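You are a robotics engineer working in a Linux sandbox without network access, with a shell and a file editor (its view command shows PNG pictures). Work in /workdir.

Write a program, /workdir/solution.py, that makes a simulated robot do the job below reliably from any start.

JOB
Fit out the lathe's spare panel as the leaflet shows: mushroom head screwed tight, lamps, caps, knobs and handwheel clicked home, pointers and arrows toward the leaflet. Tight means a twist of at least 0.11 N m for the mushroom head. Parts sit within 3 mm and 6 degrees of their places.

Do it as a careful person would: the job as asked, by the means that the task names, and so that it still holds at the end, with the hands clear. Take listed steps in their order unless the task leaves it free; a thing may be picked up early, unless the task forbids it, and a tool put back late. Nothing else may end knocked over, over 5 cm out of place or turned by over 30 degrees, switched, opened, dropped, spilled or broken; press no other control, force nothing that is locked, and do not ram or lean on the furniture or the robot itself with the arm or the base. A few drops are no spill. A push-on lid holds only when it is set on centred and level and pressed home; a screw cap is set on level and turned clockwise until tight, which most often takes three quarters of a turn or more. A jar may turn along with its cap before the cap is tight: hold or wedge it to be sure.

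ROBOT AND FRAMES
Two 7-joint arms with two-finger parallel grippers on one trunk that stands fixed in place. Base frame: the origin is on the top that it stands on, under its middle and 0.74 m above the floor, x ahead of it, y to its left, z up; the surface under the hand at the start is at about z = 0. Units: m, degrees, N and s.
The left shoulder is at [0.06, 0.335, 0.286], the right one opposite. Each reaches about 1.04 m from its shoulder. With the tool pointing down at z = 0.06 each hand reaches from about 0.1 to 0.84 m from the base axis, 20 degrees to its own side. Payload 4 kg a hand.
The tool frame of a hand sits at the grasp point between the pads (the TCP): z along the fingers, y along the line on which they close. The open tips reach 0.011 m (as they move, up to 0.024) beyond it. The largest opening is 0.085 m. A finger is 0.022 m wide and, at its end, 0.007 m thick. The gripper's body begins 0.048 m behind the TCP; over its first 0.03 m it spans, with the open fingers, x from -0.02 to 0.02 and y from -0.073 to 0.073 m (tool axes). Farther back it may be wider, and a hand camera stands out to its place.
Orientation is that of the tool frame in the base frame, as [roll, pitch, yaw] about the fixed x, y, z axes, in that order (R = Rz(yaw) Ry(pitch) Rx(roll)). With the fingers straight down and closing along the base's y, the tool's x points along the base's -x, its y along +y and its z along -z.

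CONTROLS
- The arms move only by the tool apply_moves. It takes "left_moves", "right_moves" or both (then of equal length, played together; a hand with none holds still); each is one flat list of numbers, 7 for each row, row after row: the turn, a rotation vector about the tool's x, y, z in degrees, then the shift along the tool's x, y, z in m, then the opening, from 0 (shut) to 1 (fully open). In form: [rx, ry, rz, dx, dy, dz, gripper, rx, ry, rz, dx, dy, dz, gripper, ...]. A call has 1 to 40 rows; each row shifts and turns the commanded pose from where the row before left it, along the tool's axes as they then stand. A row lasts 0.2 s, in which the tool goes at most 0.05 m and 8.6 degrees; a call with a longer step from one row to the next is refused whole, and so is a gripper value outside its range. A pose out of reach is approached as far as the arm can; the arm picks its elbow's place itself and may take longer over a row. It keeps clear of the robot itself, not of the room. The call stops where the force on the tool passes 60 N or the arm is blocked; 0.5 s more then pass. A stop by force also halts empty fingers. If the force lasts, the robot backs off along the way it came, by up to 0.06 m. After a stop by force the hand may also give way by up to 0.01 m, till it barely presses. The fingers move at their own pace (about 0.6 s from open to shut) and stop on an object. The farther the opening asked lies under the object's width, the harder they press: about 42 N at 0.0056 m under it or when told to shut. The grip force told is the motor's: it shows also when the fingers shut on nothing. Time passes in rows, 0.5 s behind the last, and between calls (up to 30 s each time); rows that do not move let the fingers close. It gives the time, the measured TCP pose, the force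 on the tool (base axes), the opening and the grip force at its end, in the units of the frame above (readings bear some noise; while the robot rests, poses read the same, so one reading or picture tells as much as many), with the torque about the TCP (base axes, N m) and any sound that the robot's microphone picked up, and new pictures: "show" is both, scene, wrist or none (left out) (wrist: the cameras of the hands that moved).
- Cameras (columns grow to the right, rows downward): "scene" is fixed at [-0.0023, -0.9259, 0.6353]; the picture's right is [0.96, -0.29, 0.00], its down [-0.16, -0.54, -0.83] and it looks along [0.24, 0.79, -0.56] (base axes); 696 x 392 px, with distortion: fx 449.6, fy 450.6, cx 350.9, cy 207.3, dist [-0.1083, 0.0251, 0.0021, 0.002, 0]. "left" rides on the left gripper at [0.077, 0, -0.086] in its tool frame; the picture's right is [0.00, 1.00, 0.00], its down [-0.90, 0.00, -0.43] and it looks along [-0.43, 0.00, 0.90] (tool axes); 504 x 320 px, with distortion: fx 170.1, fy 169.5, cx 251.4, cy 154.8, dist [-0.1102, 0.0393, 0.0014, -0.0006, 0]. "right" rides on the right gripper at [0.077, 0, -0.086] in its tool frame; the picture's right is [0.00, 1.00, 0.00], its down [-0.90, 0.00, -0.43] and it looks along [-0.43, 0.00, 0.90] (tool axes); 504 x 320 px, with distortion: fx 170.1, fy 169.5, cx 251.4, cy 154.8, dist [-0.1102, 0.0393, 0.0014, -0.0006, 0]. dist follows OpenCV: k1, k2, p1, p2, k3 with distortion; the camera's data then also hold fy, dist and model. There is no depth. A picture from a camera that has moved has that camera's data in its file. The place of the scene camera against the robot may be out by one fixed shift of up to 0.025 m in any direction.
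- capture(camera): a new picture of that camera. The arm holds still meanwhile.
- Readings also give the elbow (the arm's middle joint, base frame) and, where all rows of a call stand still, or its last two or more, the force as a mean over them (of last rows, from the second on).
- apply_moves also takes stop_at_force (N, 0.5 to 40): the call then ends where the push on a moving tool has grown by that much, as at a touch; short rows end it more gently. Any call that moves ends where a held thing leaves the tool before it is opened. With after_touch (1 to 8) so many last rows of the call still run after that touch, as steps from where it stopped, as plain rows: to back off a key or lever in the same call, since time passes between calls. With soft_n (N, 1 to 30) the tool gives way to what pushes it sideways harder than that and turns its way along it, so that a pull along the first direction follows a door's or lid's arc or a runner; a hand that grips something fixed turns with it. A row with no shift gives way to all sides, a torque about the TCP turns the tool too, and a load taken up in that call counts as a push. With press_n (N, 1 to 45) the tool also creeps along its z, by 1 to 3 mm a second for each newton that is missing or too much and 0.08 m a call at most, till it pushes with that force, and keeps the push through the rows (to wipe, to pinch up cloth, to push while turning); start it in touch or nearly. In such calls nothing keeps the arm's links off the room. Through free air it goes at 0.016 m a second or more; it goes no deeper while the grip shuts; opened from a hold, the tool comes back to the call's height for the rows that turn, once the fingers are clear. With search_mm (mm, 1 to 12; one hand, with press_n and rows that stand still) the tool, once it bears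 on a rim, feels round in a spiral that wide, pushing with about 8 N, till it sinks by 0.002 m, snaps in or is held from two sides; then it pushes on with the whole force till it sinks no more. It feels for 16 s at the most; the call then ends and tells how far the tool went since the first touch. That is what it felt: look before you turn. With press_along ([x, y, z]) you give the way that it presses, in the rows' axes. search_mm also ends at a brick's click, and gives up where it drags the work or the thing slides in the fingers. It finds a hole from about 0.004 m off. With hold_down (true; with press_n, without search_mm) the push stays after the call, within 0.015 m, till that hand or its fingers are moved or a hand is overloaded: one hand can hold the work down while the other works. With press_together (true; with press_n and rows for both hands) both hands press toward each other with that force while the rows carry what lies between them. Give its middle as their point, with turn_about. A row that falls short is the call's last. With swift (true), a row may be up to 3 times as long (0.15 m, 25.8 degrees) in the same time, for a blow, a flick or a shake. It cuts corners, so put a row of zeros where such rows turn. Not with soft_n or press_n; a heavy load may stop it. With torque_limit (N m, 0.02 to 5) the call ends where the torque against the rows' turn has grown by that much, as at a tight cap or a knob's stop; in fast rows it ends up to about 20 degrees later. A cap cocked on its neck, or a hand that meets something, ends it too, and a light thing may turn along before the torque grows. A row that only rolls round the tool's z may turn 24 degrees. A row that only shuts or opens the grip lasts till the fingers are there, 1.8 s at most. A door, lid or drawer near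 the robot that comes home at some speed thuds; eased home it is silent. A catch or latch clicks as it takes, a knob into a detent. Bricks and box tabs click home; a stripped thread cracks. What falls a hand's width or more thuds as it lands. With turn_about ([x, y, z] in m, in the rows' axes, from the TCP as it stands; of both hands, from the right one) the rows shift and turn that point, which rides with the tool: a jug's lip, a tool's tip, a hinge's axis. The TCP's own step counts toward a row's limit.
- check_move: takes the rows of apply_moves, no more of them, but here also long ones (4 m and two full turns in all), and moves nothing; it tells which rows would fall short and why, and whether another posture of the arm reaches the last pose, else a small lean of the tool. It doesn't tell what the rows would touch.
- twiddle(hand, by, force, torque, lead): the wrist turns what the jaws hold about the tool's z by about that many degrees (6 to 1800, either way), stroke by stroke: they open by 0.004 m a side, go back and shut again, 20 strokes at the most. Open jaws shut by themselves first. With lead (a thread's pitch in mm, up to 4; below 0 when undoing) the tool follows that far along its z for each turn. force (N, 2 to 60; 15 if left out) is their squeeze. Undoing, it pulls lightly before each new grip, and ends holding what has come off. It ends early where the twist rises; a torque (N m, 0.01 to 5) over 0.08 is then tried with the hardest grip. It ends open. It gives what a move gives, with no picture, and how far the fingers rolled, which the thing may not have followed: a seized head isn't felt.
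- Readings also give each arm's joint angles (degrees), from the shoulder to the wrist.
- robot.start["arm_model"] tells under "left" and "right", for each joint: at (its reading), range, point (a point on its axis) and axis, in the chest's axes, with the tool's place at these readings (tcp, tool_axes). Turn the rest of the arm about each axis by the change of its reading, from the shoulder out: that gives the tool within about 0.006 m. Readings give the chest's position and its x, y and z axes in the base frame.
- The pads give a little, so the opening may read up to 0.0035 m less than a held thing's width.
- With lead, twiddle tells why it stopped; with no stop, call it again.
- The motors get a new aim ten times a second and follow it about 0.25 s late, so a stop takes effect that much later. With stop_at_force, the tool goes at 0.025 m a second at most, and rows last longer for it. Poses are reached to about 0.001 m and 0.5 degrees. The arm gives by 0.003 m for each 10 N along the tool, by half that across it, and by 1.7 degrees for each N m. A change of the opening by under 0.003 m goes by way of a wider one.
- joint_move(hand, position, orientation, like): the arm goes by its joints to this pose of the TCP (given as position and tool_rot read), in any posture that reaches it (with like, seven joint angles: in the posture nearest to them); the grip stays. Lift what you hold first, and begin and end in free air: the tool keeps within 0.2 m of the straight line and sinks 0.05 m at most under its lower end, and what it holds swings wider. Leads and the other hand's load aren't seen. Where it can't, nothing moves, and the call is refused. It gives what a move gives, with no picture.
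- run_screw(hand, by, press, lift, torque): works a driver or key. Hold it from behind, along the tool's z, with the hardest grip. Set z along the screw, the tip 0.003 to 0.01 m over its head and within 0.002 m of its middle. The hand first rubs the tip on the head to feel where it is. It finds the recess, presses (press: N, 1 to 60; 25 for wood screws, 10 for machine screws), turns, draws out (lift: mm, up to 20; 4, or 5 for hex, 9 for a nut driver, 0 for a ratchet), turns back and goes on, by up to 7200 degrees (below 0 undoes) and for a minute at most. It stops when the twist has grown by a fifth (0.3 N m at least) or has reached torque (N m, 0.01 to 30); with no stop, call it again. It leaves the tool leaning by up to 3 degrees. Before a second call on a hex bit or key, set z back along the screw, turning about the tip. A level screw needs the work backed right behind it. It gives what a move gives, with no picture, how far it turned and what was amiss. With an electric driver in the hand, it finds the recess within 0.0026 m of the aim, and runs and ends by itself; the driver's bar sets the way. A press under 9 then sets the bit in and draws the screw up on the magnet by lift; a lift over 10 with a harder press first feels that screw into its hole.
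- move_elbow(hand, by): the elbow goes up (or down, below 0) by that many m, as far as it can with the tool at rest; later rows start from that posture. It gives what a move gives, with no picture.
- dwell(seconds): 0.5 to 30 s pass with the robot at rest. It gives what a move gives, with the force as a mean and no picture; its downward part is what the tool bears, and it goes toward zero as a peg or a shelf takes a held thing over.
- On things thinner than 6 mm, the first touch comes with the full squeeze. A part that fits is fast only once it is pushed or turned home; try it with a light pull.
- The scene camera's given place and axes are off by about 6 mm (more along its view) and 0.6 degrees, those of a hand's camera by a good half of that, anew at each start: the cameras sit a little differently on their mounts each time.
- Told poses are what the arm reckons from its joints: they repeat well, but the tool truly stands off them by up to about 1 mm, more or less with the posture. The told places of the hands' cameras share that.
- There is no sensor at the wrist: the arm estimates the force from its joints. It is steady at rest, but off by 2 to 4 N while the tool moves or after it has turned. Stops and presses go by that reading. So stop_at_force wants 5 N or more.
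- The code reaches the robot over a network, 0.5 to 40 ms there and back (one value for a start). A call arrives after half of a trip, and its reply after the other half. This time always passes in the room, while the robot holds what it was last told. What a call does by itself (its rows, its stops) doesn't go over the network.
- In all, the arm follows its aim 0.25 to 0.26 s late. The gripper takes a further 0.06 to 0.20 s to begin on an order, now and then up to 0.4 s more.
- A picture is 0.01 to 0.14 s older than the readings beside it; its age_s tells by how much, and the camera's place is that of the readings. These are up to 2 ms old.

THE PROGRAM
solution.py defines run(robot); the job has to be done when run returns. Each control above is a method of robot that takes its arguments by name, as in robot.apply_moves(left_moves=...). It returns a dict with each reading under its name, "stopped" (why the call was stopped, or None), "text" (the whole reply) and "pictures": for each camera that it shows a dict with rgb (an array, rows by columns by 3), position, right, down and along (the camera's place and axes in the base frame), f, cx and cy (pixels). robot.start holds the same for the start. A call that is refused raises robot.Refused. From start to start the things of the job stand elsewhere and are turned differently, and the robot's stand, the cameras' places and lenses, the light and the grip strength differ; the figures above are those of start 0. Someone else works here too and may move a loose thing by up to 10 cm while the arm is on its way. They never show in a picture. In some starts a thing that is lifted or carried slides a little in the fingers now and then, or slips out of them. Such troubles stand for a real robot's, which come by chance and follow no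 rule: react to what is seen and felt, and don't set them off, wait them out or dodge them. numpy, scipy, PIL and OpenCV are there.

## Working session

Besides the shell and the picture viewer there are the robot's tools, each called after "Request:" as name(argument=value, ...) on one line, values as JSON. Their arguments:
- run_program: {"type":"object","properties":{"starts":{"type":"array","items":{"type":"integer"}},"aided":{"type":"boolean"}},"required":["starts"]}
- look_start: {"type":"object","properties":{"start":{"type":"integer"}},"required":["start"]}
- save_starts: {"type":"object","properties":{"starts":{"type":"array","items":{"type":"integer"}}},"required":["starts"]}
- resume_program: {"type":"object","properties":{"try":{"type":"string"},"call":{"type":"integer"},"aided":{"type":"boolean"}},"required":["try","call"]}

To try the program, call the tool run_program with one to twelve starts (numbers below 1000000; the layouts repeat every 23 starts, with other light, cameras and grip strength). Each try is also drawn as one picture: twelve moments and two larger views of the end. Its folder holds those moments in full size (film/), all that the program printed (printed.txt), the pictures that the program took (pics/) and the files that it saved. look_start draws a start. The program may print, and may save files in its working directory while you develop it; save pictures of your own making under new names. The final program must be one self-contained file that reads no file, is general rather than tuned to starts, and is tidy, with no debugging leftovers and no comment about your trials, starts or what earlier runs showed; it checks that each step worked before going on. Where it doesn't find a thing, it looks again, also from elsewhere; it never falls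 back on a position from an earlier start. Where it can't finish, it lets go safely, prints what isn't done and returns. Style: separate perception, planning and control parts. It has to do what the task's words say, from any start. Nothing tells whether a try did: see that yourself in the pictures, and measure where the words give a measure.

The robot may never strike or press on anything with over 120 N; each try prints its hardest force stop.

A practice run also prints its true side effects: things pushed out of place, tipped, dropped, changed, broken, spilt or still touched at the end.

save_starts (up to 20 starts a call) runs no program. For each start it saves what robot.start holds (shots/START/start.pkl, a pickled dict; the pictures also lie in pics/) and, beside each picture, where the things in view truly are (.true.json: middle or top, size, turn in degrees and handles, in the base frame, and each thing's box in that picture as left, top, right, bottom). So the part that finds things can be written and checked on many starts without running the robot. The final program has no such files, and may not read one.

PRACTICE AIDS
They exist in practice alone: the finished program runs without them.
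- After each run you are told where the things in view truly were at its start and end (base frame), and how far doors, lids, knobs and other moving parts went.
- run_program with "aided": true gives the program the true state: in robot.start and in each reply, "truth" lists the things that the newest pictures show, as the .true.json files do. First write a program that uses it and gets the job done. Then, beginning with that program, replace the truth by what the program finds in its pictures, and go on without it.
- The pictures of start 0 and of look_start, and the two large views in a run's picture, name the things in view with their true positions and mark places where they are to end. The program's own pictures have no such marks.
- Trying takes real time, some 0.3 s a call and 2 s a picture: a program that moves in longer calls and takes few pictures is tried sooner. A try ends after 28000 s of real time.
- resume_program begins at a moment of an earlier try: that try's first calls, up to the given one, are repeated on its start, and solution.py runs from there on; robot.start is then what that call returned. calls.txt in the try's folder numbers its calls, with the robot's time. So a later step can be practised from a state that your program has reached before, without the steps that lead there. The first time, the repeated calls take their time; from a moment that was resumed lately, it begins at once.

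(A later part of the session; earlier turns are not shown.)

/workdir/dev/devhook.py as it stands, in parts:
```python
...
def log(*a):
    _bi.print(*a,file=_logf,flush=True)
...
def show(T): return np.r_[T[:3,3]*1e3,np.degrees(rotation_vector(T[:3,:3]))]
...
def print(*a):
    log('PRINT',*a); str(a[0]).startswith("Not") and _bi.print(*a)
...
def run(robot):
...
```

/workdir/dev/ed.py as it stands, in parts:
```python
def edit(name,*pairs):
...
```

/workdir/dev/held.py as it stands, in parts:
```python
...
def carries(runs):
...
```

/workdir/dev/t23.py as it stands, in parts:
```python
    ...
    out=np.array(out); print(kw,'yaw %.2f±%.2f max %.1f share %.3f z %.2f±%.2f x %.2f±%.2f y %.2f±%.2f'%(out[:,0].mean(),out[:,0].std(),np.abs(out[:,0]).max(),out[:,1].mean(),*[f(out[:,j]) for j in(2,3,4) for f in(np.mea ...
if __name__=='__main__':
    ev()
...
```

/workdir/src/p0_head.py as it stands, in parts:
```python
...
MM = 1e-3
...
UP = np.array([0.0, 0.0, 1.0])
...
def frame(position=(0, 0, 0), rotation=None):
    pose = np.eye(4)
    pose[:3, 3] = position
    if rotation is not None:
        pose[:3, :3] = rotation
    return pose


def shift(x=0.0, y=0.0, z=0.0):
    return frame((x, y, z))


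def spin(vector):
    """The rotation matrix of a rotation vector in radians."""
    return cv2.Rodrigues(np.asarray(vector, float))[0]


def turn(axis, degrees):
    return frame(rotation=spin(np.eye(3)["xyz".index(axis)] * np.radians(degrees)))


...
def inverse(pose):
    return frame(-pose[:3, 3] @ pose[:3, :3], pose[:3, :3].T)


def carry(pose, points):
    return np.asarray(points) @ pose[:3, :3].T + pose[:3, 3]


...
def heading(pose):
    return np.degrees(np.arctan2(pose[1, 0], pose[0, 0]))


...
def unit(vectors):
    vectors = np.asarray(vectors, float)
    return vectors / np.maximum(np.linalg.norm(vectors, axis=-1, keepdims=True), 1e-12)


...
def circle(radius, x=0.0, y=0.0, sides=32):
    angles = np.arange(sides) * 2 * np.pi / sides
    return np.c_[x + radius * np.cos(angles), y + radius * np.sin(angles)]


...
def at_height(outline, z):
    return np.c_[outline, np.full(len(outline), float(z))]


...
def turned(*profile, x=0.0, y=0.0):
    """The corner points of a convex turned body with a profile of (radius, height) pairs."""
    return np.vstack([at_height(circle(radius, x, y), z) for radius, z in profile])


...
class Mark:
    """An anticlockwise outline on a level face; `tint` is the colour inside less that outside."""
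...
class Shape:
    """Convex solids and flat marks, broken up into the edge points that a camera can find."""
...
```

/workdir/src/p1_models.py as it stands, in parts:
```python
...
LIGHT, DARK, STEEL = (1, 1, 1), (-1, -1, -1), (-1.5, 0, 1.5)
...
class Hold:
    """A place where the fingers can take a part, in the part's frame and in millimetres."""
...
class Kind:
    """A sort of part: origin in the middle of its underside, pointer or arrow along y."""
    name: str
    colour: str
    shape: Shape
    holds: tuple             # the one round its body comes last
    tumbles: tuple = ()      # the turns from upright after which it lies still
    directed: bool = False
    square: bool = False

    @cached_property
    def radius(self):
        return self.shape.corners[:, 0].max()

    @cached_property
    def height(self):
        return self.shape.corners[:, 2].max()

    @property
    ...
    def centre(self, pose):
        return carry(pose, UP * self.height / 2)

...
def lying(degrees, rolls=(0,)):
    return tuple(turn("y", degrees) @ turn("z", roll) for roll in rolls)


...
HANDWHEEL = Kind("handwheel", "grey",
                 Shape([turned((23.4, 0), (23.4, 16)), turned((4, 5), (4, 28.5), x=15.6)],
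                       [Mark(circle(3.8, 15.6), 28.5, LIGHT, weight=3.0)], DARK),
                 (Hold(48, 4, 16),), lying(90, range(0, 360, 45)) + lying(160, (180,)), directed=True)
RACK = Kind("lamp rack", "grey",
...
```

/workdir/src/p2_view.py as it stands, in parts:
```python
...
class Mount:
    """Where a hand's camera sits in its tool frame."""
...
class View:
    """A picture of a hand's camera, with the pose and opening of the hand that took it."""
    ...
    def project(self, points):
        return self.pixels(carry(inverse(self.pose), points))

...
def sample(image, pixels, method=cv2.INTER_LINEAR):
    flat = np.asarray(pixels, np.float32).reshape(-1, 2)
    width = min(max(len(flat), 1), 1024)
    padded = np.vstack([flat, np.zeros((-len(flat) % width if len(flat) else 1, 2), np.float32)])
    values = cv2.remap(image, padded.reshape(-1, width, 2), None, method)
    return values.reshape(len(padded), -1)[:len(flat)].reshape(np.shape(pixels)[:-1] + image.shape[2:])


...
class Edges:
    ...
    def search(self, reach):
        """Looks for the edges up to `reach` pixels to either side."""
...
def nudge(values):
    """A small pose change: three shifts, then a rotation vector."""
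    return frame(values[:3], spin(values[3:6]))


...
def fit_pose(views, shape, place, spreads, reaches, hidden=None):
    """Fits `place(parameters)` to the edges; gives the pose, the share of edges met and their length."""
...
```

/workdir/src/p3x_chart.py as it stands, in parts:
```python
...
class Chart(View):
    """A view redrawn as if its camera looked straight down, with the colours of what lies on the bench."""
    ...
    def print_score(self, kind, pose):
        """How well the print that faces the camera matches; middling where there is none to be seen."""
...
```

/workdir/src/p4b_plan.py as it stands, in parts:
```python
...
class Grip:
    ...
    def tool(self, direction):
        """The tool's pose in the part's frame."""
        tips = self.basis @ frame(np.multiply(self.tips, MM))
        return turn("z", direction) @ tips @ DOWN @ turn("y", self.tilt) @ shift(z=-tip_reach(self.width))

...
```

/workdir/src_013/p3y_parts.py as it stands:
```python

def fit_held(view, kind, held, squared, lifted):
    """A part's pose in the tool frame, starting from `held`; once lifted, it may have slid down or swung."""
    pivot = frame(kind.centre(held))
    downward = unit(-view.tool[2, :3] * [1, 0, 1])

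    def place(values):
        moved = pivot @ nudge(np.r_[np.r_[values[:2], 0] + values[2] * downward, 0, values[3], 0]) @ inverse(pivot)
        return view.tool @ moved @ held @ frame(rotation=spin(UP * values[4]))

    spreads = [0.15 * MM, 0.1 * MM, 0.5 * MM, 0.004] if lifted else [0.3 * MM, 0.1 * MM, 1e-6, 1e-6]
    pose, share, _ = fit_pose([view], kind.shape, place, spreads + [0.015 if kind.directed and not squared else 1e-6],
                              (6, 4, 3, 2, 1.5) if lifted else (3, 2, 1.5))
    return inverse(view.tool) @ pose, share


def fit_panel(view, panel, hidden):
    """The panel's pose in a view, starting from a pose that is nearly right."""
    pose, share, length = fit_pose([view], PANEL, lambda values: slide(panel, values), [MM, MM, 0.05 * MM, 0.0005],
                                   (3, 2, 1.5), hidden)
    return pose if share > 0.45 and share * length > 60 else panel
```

View /workdir/v/a.png

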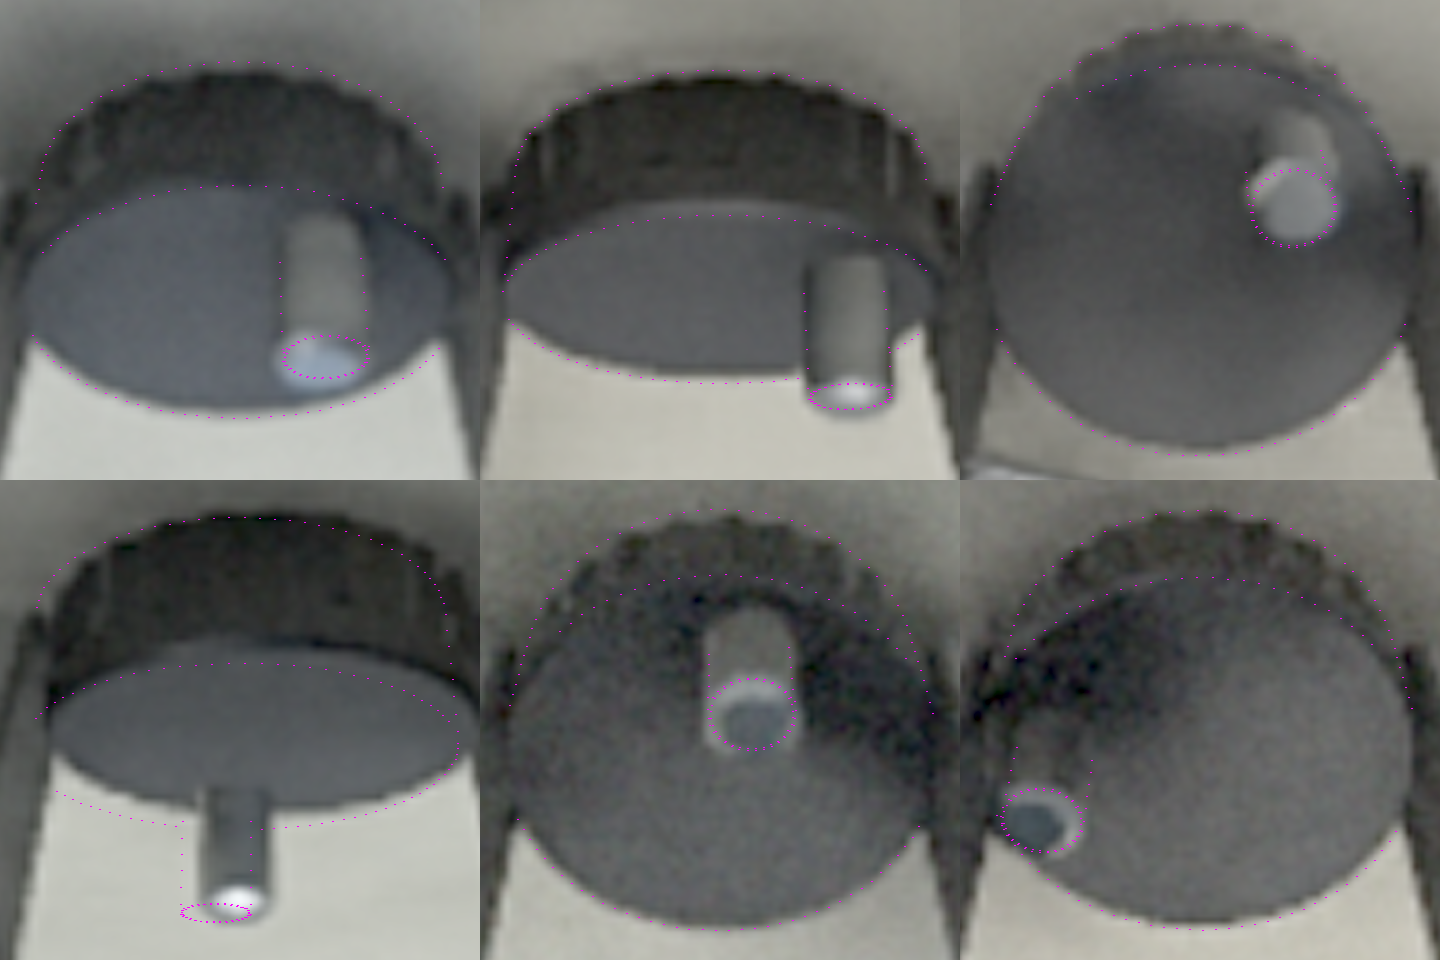

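```bash
cd /workdir && cat > dev/t25.py <<'EOF'
import dev.t23 as T
from dev.t23 import *
def mk(R=23.6,H=16,ch=1.2,cx=15.6,cH=30,cr=4,cc=1,w=3,mark=0,sp_=1.0):
    sh=Shape([turned((R,0),(R,H-ch),(R-ch,H)),turned((cr,5),(cr,cH-cc),(cr-cc,cH),x=cx)],[Mark(circle(cr-.05,cx),cH-cc,LIGHT,weight=mark)] if mark else [],DARK,spacing=sp_)
    sh.lengths=sh.lengths*np.where(sh.owner==1,w,1)
    old=sh.edges
    def edges(eye):
        p,t,o,l,ti=old(eye)
        crank=np.hypot(p[:,0]-cx*MM,p[:,1])<(cr+.1)*MM
        ti=np.where(crank[:,None]&(ti[:,:1]<0),0,ti)
        return p,t,o,l,ti
    sh.edges=edges
    return sh
T.mk=mk
if __name__=='__main__':
    ev()
    for kw in [dict(R=23.3),dict(R=23.9),dict(ch=2),dict(cx=15),dict(cx=16.2),dict(cc=1.5),dict(cH=29.5),dict(cr=3.7),dict(cr=4.3),dict(w=8)]: ev(**kw)
EOF
python3 -m dev.t25
```

```text
{} yaw -0.85±1.96 max 6.7 share 0.704 z -0.48±0.86 x -0.40±0.59 y 0.15±0.67
{'R': 23.3} yaw -0.91±1.86 max 6.4 share 0.695 z 0.47±1.06 x 0.34±0.57 y 0.14±0.64
{'R': 23.9} yaw -0.74±2.20 max 7.0 share 0.706 z -1.43±0.78 x -1.14±0.63 y 0.15±0.68
{'ch': 2} yaw -1.07±2.10 max 5.9 share 0.702 z 0.37±0.99 x -0.08±0.55 y 0.13±0.66
{'cx': 15} yaw -0.82±2.64 max 8.1 share 0.673 z -0.40±0.92 x -0.34±0.64 y 0.10±0.69
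{'cx': 16.2} yaw -0.69±1.68 max 5.4 share 0.704 z -0.56±0.83 x -0.48±0.58 y 0.17±0.67
{'cc': 1.5} yaw -0.70±2.11 max 6.8 share 0.700 z -0.36±0.83 x -0.33±0.63 y 0.16±0.67
{'cH': 29.5} yaw -0.71±2.13 max 7.1 share 0.696 z -0.37±0.87 x -0.34±0.61 y 0.15±0.66
{'cr': 3.7} yaw -0.75±2.40 max 6.1 share 0.683 z -0.48±0.90 x -0.42±0.55 y 0.12±0.66
{'cr': 4.3} yaw -0.94±2.22 max 8.1 share 0.718 z -0.58±0.94 x -0.46±0.58 y 0.11±0.66
{'w': 8} yaw -0.89±2.04 max 6.8 share 0.700 z -0.37±0.87 x -0.28±0.66 y 0.14±0.69
```

```bash
cd /workdir && cat > dev/t26.py <<'EOF'
from dev.t25 import *
ev(verbose=True,cx=16,cr=4.3,cc=1.3)
for kw in [dict(cx=16,cr=4.5,cc=1.5),dict(cx=16,cr=4.5,cc=1.),dict(cx=16.5,cr=4.3,cc=1.3),dict(cx=16,cr=4.3,cc=1.3,H=15),dict(cx=16,cr=4.3,cc=1.3,H=15,ch=.6),dict(cx=16,cr=4.3,cc=1.3,H=14,ch=.3)]: ev(**kw)
EOF
python3 -m dev.t26
```

```text
011_start0 0 32 [-5.19  0.69 -0.04 -1.   -0.56]
011_start0 1 32 [-6.31  0.58 -0.86 -0.79 -0.17]
011_start0 2 32 [-7.28  0.59 -1.05 -0.63  0.3 ]
012_start10 0 -76 [-1.64  0.67  0.44 -0.42 -0.59]
012_start10 0 -71 [-2.64  0.7   0.23 -0.54  0.48]
012_start10 1 -70 [ 0.23  0.74 -1.11 -0.96  1.1 ]
012_start10 2 -70 [ 0.07  0.73 -1.23 -0.72  0.55]
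012_start2 0 56 [ 0.42  0.82 -0.26 -0.61 -0.18]
012_start2 0 33 [0.36 0.74 0.37 0.19 0.35]
012_start2 1 33 [-0.49  0.75  0.11  0.93 -0.01]
012_start7 0 -168 [-0.07  0.88 -0.86  0.72  2.48]
012_start7 1 -167 [-0.35  0.85 -2.72  0.67  1.76]
012_start7 2 -167 [ 0.87  0.82 -2.98  0.36  1.02]
012_start9 0 11 [ 0.89  0.76  0.22 -0.95  0.23]
012_start9 1 10 [-0.16  0.73 -0.77 -0.91 -0.16]
012_start9 2 10 [-1.17  0.67 -1.77 -0.36 -0.04]
013_start26 0 -67 [-0.55  0.65  0.36 -0.85  0.14]
013_start26 1 -68 [ 0.18  0.69 -0.45 -0.98  0.24]
013_start26 2 -67 [-1.    0.69 -0.3  -1.39 -0.35]
013_start26 3 -68 [-2.41  0.68 -0.6  -1.19 -0.4 ]
013_start28 0 -78 [ 0.58  0.67 -0.18 -0.69 -0.02]
013_start28 1 -77 [-0.32  0.73 -0.92 -0.7  -0.18]
013_start28 2 -78 [-2.26  0.74 -0.73 -0.64 -0.38]
013_start31 0 138 [ 0.33  0.83 -0.23  0.01 -0.81]
013_start31 1 138 [ 0.03  0.86 -1.18  0.43  0.17]
013_start34 0 24 [-2.05  0.67 -0.23 -0.91 -0.34]
013_start34 1 23 [-0.77  0.68 -1.36 -0.75  0.09]
013_start34 2 24 [-0.51  0.68 -1.32 -1.09  0.07]
013_start35 0 -20 [0.91 0.73 0.33 0.06 0.06]
013_start35 1 -20 [-1.29  0.75 -0.78 -0.1   0.15]
013_start39 0 148 [ 0.18  0.78  0.17 -0.74 -0.33]
013_start39 0 141 [ 0.72  0.77 -0.13 -0.62 -0.6 ]
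013_start39 1 145 [ 0.21  0.85 -1.07 -0.56 -0.49]
013_start39 2 145 [-0.41  0.85 -1.11 -0.96  0.26]
013_start43 0 128 [ 0.11  0.8  -0.73 -0.69  1.05]
013_start43 1 128 [ 1.04  0.81 -1.31 -0.69  1.44]
015_start47 0 -69 [2.47 0.5  2.72 1.18 0.19]
015_start47 0 -62 [-0.62  0.74  0.33 -0.37  0.39]
015_start47 1 -59 [-4.84  0.54  0.1  -0.38 -0.16]
015_start61 0 22 [ 0.44  0.77 -0.23 -0.85 -0.36]
015_start61 1 21 [-1.39  0.66 -0.8  -0.57 -0.13]
015_start61 2 22 [ 0.02  0.64 -0.75 -0.31 -0.03]
{'cx': 16, 'cr': 4.3, 'cc': 1.3} yaw -0.80±1.95 max 7.3 share 0.726 z -0.54±0.91 x -0.46±0.58 y 0.15±0.65
{'cx': 16, 'cr': 4.5, 'cc': 1.5} yaw -0.80±2.25 max 8.2 share 0.722 z -0.60±0.93 x -0.51±0.57 y 0.14±0.64
{'cx': 16, 'cr': 4.5, 'cc': 1.0} yaw -0.97±2.44 max 7.8 share 0.719 z -0.74±0.99 x -0.60±0.57 y 0.12±0.64
{'cx': 16.5, 'cr': 4.3, 'cc': 1.3} yaw -0.70±1.88 max 6.3 share 0.717 z -0.60±0.93 x -0.52±0.59 y 0.17±0.66
{'cx': 16, 'cr': 4.3, 'cc': 1.3, 'H': 15} yaw -1.10±2.42 max 6.4 share 0.712 z 0.55±1.04 x -0.07±0.56 y 0.12±0.65
{'cx': 16, 'cr': 4.3, 'cc': 1.3, 'H': 15, 'ch': 0.6} yaw -0.94±2.05 max 6.8 share 0.722 z -0.07±0.94 x -0.30±0.56 y 0.14±0.65
{'cx': 16, 'cr': 4.3, 'cc': 1.3, 'H': 14, 'ch': 0.3} yaw -1.14±2.50 max 6.3 share 0.702 z 0.76±0.91 x 0.01±0.64 y 0.12±0.67
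```

```bash
cd /workdir && cat > dev/t27.py <<'EOF'
from dev.t25 import *
sh=mk(cx=16,cr=4.2,cc=1.2); A=0
for v in VS:
    mid=frame(HANDWHEEL.centre(v.true))
    def place(x): return v.tool@shift(*x[:3])@v.true
    p,share,_=fit_pose([v],sh,place,[MM]*3,(4,3,2,1.5))
    eye=carry(inverse(p),v.eye); a=np.arctan2(eye[1],eye[0])+np.radians(np.arange(-52,52.1,1)); w=np.hanning(len(a))
    pts=np.stack([np.c_[r*np.cos(a),r*np.sin(a),np.full(len(a),0.3)] for r in np.arange(22,25.6,.5)])*MM
    g=np.log(sample(v.rgb,v.project(carry(p,pts)),cv2.INTER_CUBIC).mean(2)+10).mean(0)
    g=g-np.polyval(np.polyfit(a-a.mean(),g,4),a-a.mean())
    c=np.array([np.sum(w*g*np.exp(1j*N*a))/np.sqrt(np.sum(w*g*g)*w.sum()/2) for N in range(16,34)])
    A=A+c
    print(v.run[4:],v.i,16+np.argmax(abs(c)),'%.2f %.1f'%(abs(c[8]),np.degrees(np.angle(-c[8]))/24),end=' | ')
print(); print(dict(zip(range(16,34),(abs(A)/len(VS)).round(2).tolist())))
EOF
python3 -m dev.t27
```

```text
start0 0 24 0.90 -6.6 | start0 1 17 0.32 -4.9 | start0 2 25 0.44 -5.8 | start10 0 25 0.81 -6.8 | start10 0 25 0.86 -6.7 | start10 1 24 0.93 -6.4 | start10 2 24 0.93 -5.9 | start2 0 24 0.91 7.5 | start2 0 24 0.85 -6.5 | start2 1 24 0.74 -7.1 | start7 0 24 0.91 6.4 | start7 1 24 0.58 -7.1 | start7 2 23 0.80 -7.4 | start9 0 25 0.77 -7.4 | start9 1 25 0.54 -7.2 | start9 2 25 0.55 -6.1 | start26 0 25 0.93 -7.1 | start26 1 25 0.91 7.0 | start26 2 25 0.89 -7.4 | start26 3 25 0.91 7.4 | start28 0 25 0.82 -6.5 | start28 1 25 0.93 -6.3 | start28 2 25 0.92 -6.8 | start31 0 25 0.88 -6.8 | start31 1 25 0.71 -7.0 | start34 0 25 0.87 -7.2 | start34 1 24 0.95 7.3 | start34 2 24 0.96 -7.5 | start35 0 25 0.89 -7.3 | start35 1 25 0.76 -6.3 | start39 0 24 0.95 -7.1 | start39 0 24 0.88 -7.1 | start39 1 25 0.52 -6.6 | start39 2 25 0.46 -7.5 |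 start43 0 24 0.95 -7.0 | start43 1 25 0.61 -7.2 | start47 0 30 0.11 -5.6 | start47 0 24 0.82 -5.9 | start47 1 24 0.82 -5.2 | start61 0 25 0.93 -7.2 | start61 1 19 0.41 -6.2 | start61 2 25 0.51 -6.4 | 
{16: 0.05, 17: 0.11, 18: 0.1, 19: 0.02, 20: 0.09, 21: 0.13, 22: 0.06, 23: 0.16, 24: 0.73, 25: 0.22, 26: 0.16, 27: 0.27, 28: 0.18, 29: 0.07, 30: 0.02, 31: 0.02, 32: 0.01, 33: 0.04}
```

```bash
cd /workdir && python3 - <<'EOF'
from dev.ed import edit
edit('p1',('''    square: bool = False
''','''    square: bool = False
    flutes: int = 0          # the grooves round its rim, one of them on its x axis
'''),
('''                 Shape([turned((23.4, 0), (23.4, 16)), turned((4, 5), (4, 28.5), x=15.6)],
                       [Mark(circle(3.8, 15.6), 28.5, LIGHT, weight=3.0)], DARK),
                 (Hold(48, 4, 16),), lying(90, range(0, 360, 45)) + lying(160, (180,)), directed=True)''',
'''                 Shape([turned((23.5, 0), (23.5, 15), (22.5, 16)), turned((4.1, 5), (4.1, 29), x=15.8)],
                       [Mark(circle(3.9, 15.8), 29, LIGHT, weight=3.0)], DARK),
                 (Hold(48, 4, 16),), lying(90, range(0, 360, 45)) + lying(160, (180,)), directed=True, flutes=24)'''))
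edit('p3y',('def fit_held(view','def fit_panel','''def flute_turn(view, kind, pose):
    """How many degrees the grooves in a fluted part's foot show it to be turned from a pose; None if they do not show."""
    x, y, _ = carry(inverse(pose), view.eye)
    sweep = np.radians(np.arange(-52, 53))
    angles, window = np.arctan2(y, x) + sweep, np.hanning(len(sweep))
    rim = np.multiply.outer(kind.radius + np.arange(-1.5, 2.1, 0.5) * MM, at_height(np.c_[np.cos(angles), np.sin(angles)], 0))
    shades = np.log(sample(view.rgb, view.project(carry(pose, rim))).mean(2) + 10).mean(0)
    shades -= np.polyval(np.polyfit(sweep, shades, 4), sweep)
    wave = np.average(shades * np.exp(1j * kind.flutes * angles), weights=window)
    return np.degrees(np.angle(wave)) / kind.flutes if abs(wave) ** 2 > 0.25 * np.average(shades ** 2, weights=window) else None


def fit_held(view, kind, held, squared, lifted):
    """A part's pose in the tool frame, starting from `held`, and the share of its edges met.

    Once lifted, the part may have slid down or swung.
    """
    pivot = frame(kind.centre(held))
    downward = unit(-view.tool[2, :3] * [1, 0, 1])

    def place(values):
        moved = pivot @ nudge(np.r_[np.r_[values[:2], 0] + values[2] * downward, 0, values[3], 0]) @ inverse(pivot)
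        return view.tool @ moved @ held @ frame(rotation=spin(UP * values[4]))

    spreads = [0.15 * MM, 0.1 * MM, 0.5 * MM, 0.004] if lifted else [0.3 * MM, 0.1 * MM, 1e-6, 1e-6]
    pose, share, _ = fit_pose([view], kind.shape, place, spreads + [0.015 if kind.directed and not squared else 1e-6],
                              (6, 4, 3, 2, 1.5) if lifted else (3, 2, 1.5))
    if kind.flutes:
        half_back = turn("z", heading(inverse(pose) @ view.tool @ held) / 2)
        fine = flute_turn(view, kind, pose @ half_back)
        pose = pose @ half_back @ (half_back if fine is None else turn("z", fine))
    return inverse(view.tool) @ pose, share


'''))
EOF
cat > dev/t28.py <<'EOF'
from dev.held import *
import collections
if not os.path.exists('/tmp/held.pkl'):
    runs=[os.path.basename(p) for p in sorted(glob.glob('/workdir/runs/01[2345]_*'))]
    C=[c for c in carries(runs) if all(v.tilt<5 for v in c['views'])]
    pickle.dump([(c['run'],c['kind'].name,[(dict(rgb=v.rgb.astype(np.uint8),f=v.focal[0],fy=v.focal[1],cx=v.centre[0]+.5,cy=v.centre[1]+.5,dist=v.distortion),v.tool,v.opening,v.mount.pose,v.true) for v in c['views']]) for c in C],open('/tmp/held.pkl','wb'))
def load():
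    for run,name,vs in pickle.load(open('/tmp/held.pkl','rb')):
        out=[]
        for p,tool,op,m,true in vs: v=View(p,tool,op,Mount(m)); v.true=true; out.append(v)
        yield run,NAMES[name],out
if __name__=='__main__':
  for run,k,vs in load():
    if not (k is HANDWHEEL or 'knob' in k.name and vs[0].opening>.025): continue
    res=[]
    for e in (-3.5,3.5):
        h=vs[0].true@turn('z',e); h[1,3]=0; r=[]
        for i,v in enumerate(vs):
            h,share=fit_held(v,k,h,False,i>0); r.append(round(heading(inverse(v.true)@h),1))
        res.append(np.array(r))
    print(run,k.name,*res)
EOF
python3 -m dev.t28
```

```text
012_start10 handwheel [0.8] [1.]
012_start10 handwheel [0.4 1.1 1.6] [0.7 1.2 1.6]
012_start2 handwheel [-0.1] [0.5]
012_start2 handwheel [ 0.7 -0. ] [1.  0.1]
012_start4 feed knob [-0.3 -0.2] [1.1 0.1]
012_start7 feed knob [-2.6 -2.1] [2.7 0.1]
012_start7 handwheel [-2.8 -2.3 -0. ] [-3.4 -3.  -0.2]
012_start9 handwheel [ 0.4  0.2 -0.4] [ 0.4  0.2 -0.4]
013_start26 handwheel [ 0.1 -0.1  0.4  0. ] [ 0.4 -0.1  0.4 -0. ]
013_start28 mode knob [-0.3  1.5] [2.7 2.8]
013_start28 handwheel [0.4 1.1 0.8] [0.5 1.2 0.8]
013_start31 mode knob [-2.7 -1.9] [ 0.3 -0.5]
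013_start31 handwheel [0.9 0.8] [0.6 0.5]
013_start34 handwheel [-0.  -0.5 -0.3] [-0.1 -0.6 -0.3]
013_start35 handwheel [0.4 0.9] [0.4 0.9]
013_start37 feed knob [-1.6 -0.8] [1.8 0.7]
013_start39 handwheel [0.4] [0.2]
013_start39 handwheel [0.3 5.  4.2] [0.1 4.8 4. ]
013_start43 handwheel [0.6 0.8] [0.3 0.5]
015_start47 handwheel [-3.5] [3.5]
015_start47 handwheel [1.3 1.4] [1.6 1.5]
015_start61 handwheel [-0.  -0.7 -0.2] [ 0.3 -0.4  0. ]
```

```bash
cd /workdir && python3 - <<'EOF'
from dev.ed import edit
edit('p3y',('if abs(wave) ** 2 > 0.25 * np.average(shades ** 2, weights=window) else None','if abs(wave) ** 2 > 0.1 * np.average(shades ** 2, weights=window) else 0.0'),
('None if they do not show','0 if they do not show'),
('0.015 if kind.directed','0.04 if kind.directed'),
('''        half_back = turn("z", heading(inverse(pose) @ view.tool @ held) / 2)
        fine = flute_turn(view, kind, pose @ half_back)
        pose = pose @ half_back @ (half_back if fine is None else turn("z", fine))
''','''        halfway = pose @ turn("z", heading(inverse(pose) @ view.tool @ held) / 2)
        pose = halfway @ turn("z", flute_turn(view, kind, halfway))
'''))
EOF
python3 -m dev.t28 | cut -c5- | paste - - 
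cat > dev/t29.py <<'EOF'
from dev.t28 import *
S=collections.defaultdict(list)
for run,k,vs in load():
    if run=='012_start7': continue
    sq=k.square or ('knob' in k.name and vs[0].opening<.02)
    for i,v in enumerate(vs[:2]):
        h=v.true.copy(); h[1,3]=0; r=[]
        for d in [np.eye(4),shift(.005),shift(-.005)]:
            a=d[0,3]*unit(np.cross([0,1,0],h[:3,2])); r.append(fit_held(v,k,frame(a)@h,sq,i>0)[1])
        for a in (90,180):
            r.append(fit_held(v,k,h@turn('z',a),sq,i>0)[1] if k.directed else 0)
        for a in (0,90,180,270):
            hh=fit_held(v,k,h@turn('z',a),sq,i>0)[0]
            r.append(Chart.print_score(v,k,v.tool@hh) if k.directed else 0)
        S[k.name,i].append(r)
for k,x in sorted(S.items()):
    x=np.array(x); print(f'{k[0][:11]:11}',k[1],len(x),'ok',np.percentile(x[:,0],[0,10,50]),'off5',np.percentile(x[:,1:3],[50,90]),*(['print ok',np.percentile(x[:,5],[0,10,50]),'margin',np.percentile(x[:,5]-x[:,6:].max(1),[0,10,50])] if x[:,5].any() else []))
EOF
python3 -m dev.t29
```

```text
start10 handwheel [0.7] [0.8]	start10 handwheel [0.4 1.1 1.7] [0.3 1.1 1.6]
start2 handwheel [0.3] [0.5]	start2 handwheel [1.  0.1] [1.  0.1]
start4 feed knob [ 0.3 -0.1] [ 0.5 -0.1]	start7 feed knob [-1.5 -1. ] [-0.1 -0.7]
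start7 handwheel [-3.3 -0.1 -0.4] [-3.4 -0.2 -0.5]	start9 handwheel [0.4 0.2 0.6] [0.4 0.2 0.6]
start26 handwheel [ 0.1 -0.1  0.4  0. ] [ 0.2 -0.1  0.4  0. ]	start28 mode knob [2.  2.7] [2.4 2.7]
start28 handwheel [0.4 1.1 0.8] [0.4 1.1 0.8]	start31 mode knob [-2.5 -1.9] [-2.1 -1.8]
start31 handwheel [0.8 0.8] [0.7 0.8]	start34 handwheel [-0.  -0.4 -0.1] [-0.1 -0.4 -0.1]
start35 handwheel [0.4 0.9] [0.4 0.9]	start37 feed knob [-0.5 -0.2] [ 0.6 -0.1]
start39 handwheel [0.4] [0.2]	start39 handwheel [ 0.3  0.9 -0.7] [ 0.2  0.9 -0.8]
start43 handwheel [ 0.5 -0.2] [ 0.4 -0.2]	start47 handwheel [-1.3] [2.2]
start47 handwheel [1.3 1.4] [1.5 1.5]	start61 handwheel [ 0.  -0.1  0.7] [ 0.1 -0.   0.7]
feed knob   0 17 ok [0.42 0.54 0.6 ] off5 [0.35 0.47] print ok [0.32 0.34 0.43] margin [-0.03 -0.03  0.21]
feed knob   1 17 ok [0.53 0.55 0.64] off5 [0.42 0.56] print ok [0.33 0.35 0.6 ] margin [-0.02  0.12  0.26]
green butto 0 20 ok [0.26 0.39 0.58] off5 [0.07 0.13]
green butto 1 19 ok [0.47 0.54 0.64] off5 [0.41 0.52]
handwheel   0 16 ok [0.45 0.51 0.55] off5 [0.17 0.29] print ok [-0.1  -0.06  0.41] margin [-0.45 -0.34  0.17]
handwheel   1 12 ok [0.48 0.51 0.58] off5 [0.37 0.42] print ok [-0.02  0.01  0.71] margin [-0.4  -0.36  0.48]
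jog key cap 0 16 ok [0.64 0.7  0.77] off5 [0.17 0.24] print ok [0.73 0.76 0.83] margin [0.07 0.08 0.12]
jog key cap 1 16 ok [0.58 0.65 0.72] off5 [0.66 0.7 ] print ok [0.62 0.71 0.75] margin [0.03 0.04 0.07]
mode knob   0 15 ok [0.69 0.7  0.76] off5 [0.38 0.42] print ok [0.29 0.39 0.67] margin [-0.06  0.04  0.34]
mode knob   1 15 ok [0.6  0.63 0.69] off5 [0.44 0.55] print ok [0.06 0.25 0.55] margin [-0.29 -0.1   0.2 ]
mushroom he 0 16 ok [0.6  0.63 0.67] off5 [0.13 0.19]
mushroom he 1 16 ok [0.56 0.59 0.66] off5 [0.38 0.46]
pilot lamp  0 33 ok [0.13 0.31 0.45] off5 [0.19 0.28]
pilot lamp  1 33 ok [0.33 0.38 0.46] off5 [0.28 0.45]
red button  0 12 ok [0.5  0.57 0.66] off5 [0.11 0.26]
red button  1 12 ok [0.57 0.66 0.71] off5 [0.45 0.52]
reset key c 0 17 ok [0.55 0.63 0.79] off5 [0.22 0.38] print ok [0.35 0.48 0.88] margin [0.  0.2 0.3]
reset key c 1 16 ok [0.66 0.7  0.78] off5 [0.65 0.72] print ok [0.6  0.62 0.74] margin [0.22 0.27 0.29]
scale ring  0 17 ok [0.58 0.62 0.72] off5 [0.22 0.32]
scale ring  1 17 ok [0.64 0.73 0.79] off5 [0.51 0.64]
stop collar 0 18 ok [0.6  0.67 0.75] off5 [0.19 0.26]
stop collar 1 18 ok [0.75 0.77 0.81] off5 [0.52 0.63]
```

```bash
cd /workdir && for r in runs/01[235]_*; do python3 - $r <<'EOF'
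import re,sys
L=[l for l in open(sys.argv[1]+'/log.txt') if ' twidd ' in l]
r=[float(m[1]) if (m:=re.search(r"rolled': ([-\d.]+)",l)) else 0 for l in L]
if r: print(sys.argv[1][-8:],round(sum(r)),len(r),r[-3:],end=' | ')
EOF
done; echo; grep twidd runs/013_start26/log.txt | tail -4 | cut -c1-460; grep -h STOP runs/01[2345]_*/log.txt | sed 's/.*STOP //; s/[0-9.]\+/N/g' | cut -c1-150 | sort | uniq -c | sort -rn | head -20
```

```text
2_start1 1082 10 [120.0, 120.0, 2.0] | _start10 1082 10 [120.0, 120.0, 2.0] | 2_start2 1082 10 [120.0, 120.0, 2.0] | 2_start6 1082 10 [120.0, 120.0, 2.0] | 2_start7 1082 10 [120.0, 120.0, 2.0] | _start26 1082 10 [120.0, 120.0, 2.0] | _start28 1081 10 [120.0, 120.0, 1.0] | _start31 1081 10 [120.0, 120.0, 1.0] | _start34 1081 10 [120.0, 120.0, 1.0] | _start35 1082 10 [120.0, 120.0, 2.0] | _start37 1082 10 [120.0, 120.0, 2.0] | _start39 1049 10 [120.0, 87.0, 2.0] | _start43 1082 10 [120.0, 120.0, 2.0] | _start47 1049 10 [120.0, 87.0, 2.0] | _start55 1081 10 [120.0, 120.0, 1.0] | _start57 1082 10 [120.0, 120.0, 2.0] | _start61 1049 10 [120.0, 87.0, 2.0] | 
#197 467.1 twidd l n0 {'by': 120, 'force': 20, 'torque': 0.22, 'lead': 1.5} [329.  108.1  92.5] [-179.9, 0.0, -110.1] F [0.17, -0.49, -1.73] Mz -0.04 w 58.0 [15, 29, -32, 121, 26, 36, 44]  {'fingers rolled': 120.0, 'strokes': 2}
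#199 480.3 twidd l n0 {'by': 120, 'force': 20, 'torque': 0.22, 'lead': 1.5} [329.1 108.2  92.6] [179.9, -0.1, -109.9] F [1.02, 1.41, -1.58] Mz -0.19 w 58.0 [15, 29, -32, 121, 26, 36, 44]  {'fingers rolled': 120.0, 'strokes': 2}
#201 493.5 twidd l n0 {'by': 120, 'force': 20, 'torque': 0.22, 'lead': 1.5} [328.8 107.7  92.3] [-179.9, -0.1, -109.8] F [0.08, -0.1, -2.23] Mz -0.06 w 58.4 [16, 29, -32, 121, 26, 36, 44]  {'fingers rolled': 120.0, 'strokes': 2}
#203 510.5 twidd l n0 {'by': 120, 'force': 20, 'torque': 0.22, 'lead': 1.5} [329.5 108.   91.4] [-179.8, -0.3, 5.6] F [2.35, 2.28, -2.3] Mz -0.1 w 58.4 [40, 25, 1, 122, 0, 32, -45] STOP the twist at the wrist rose to the torque asked for {'fingers rolled': 2.0, 'strokes': 2}
    120 stopped in row N (right hand): the force on the tool changed by as much as was asked; the commanded pose now lies on the row's line, as far along as t
     96 stopped in row N (left hand): the force on the tool changed by as much as was asked; the commanded pose now lies on the row's line, as far along as th
     31 stopped in row N (left hand): it sank and bears again, or is held from two sides; the commanded pose is now the measured one {'the left tool went sinc
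     26 stopped in row N (right hand): it sank and bears again, or is held from two sides; the commanded pose is now the measured one {'the right tool went si
     20 the twist at the wrist rose to the torque asked for {'fingers rolled': N, 'strokes': N}
      3 stopped in row N (right hand): the held thing left the tool; the commanded pose is now the measured one 
      3 stopped in row N (left hand): the held thing left the tool; the commanded pose is now the measured one 
      1 stopped in row N (right hand): the held thing left the tool; the commanded pose is now the measured one {'heard': 'thud'}
      1 stopped in row N (left hand): the held thing left the tool; the commanded pose is now the measured one {'heard': 'thud'}
```

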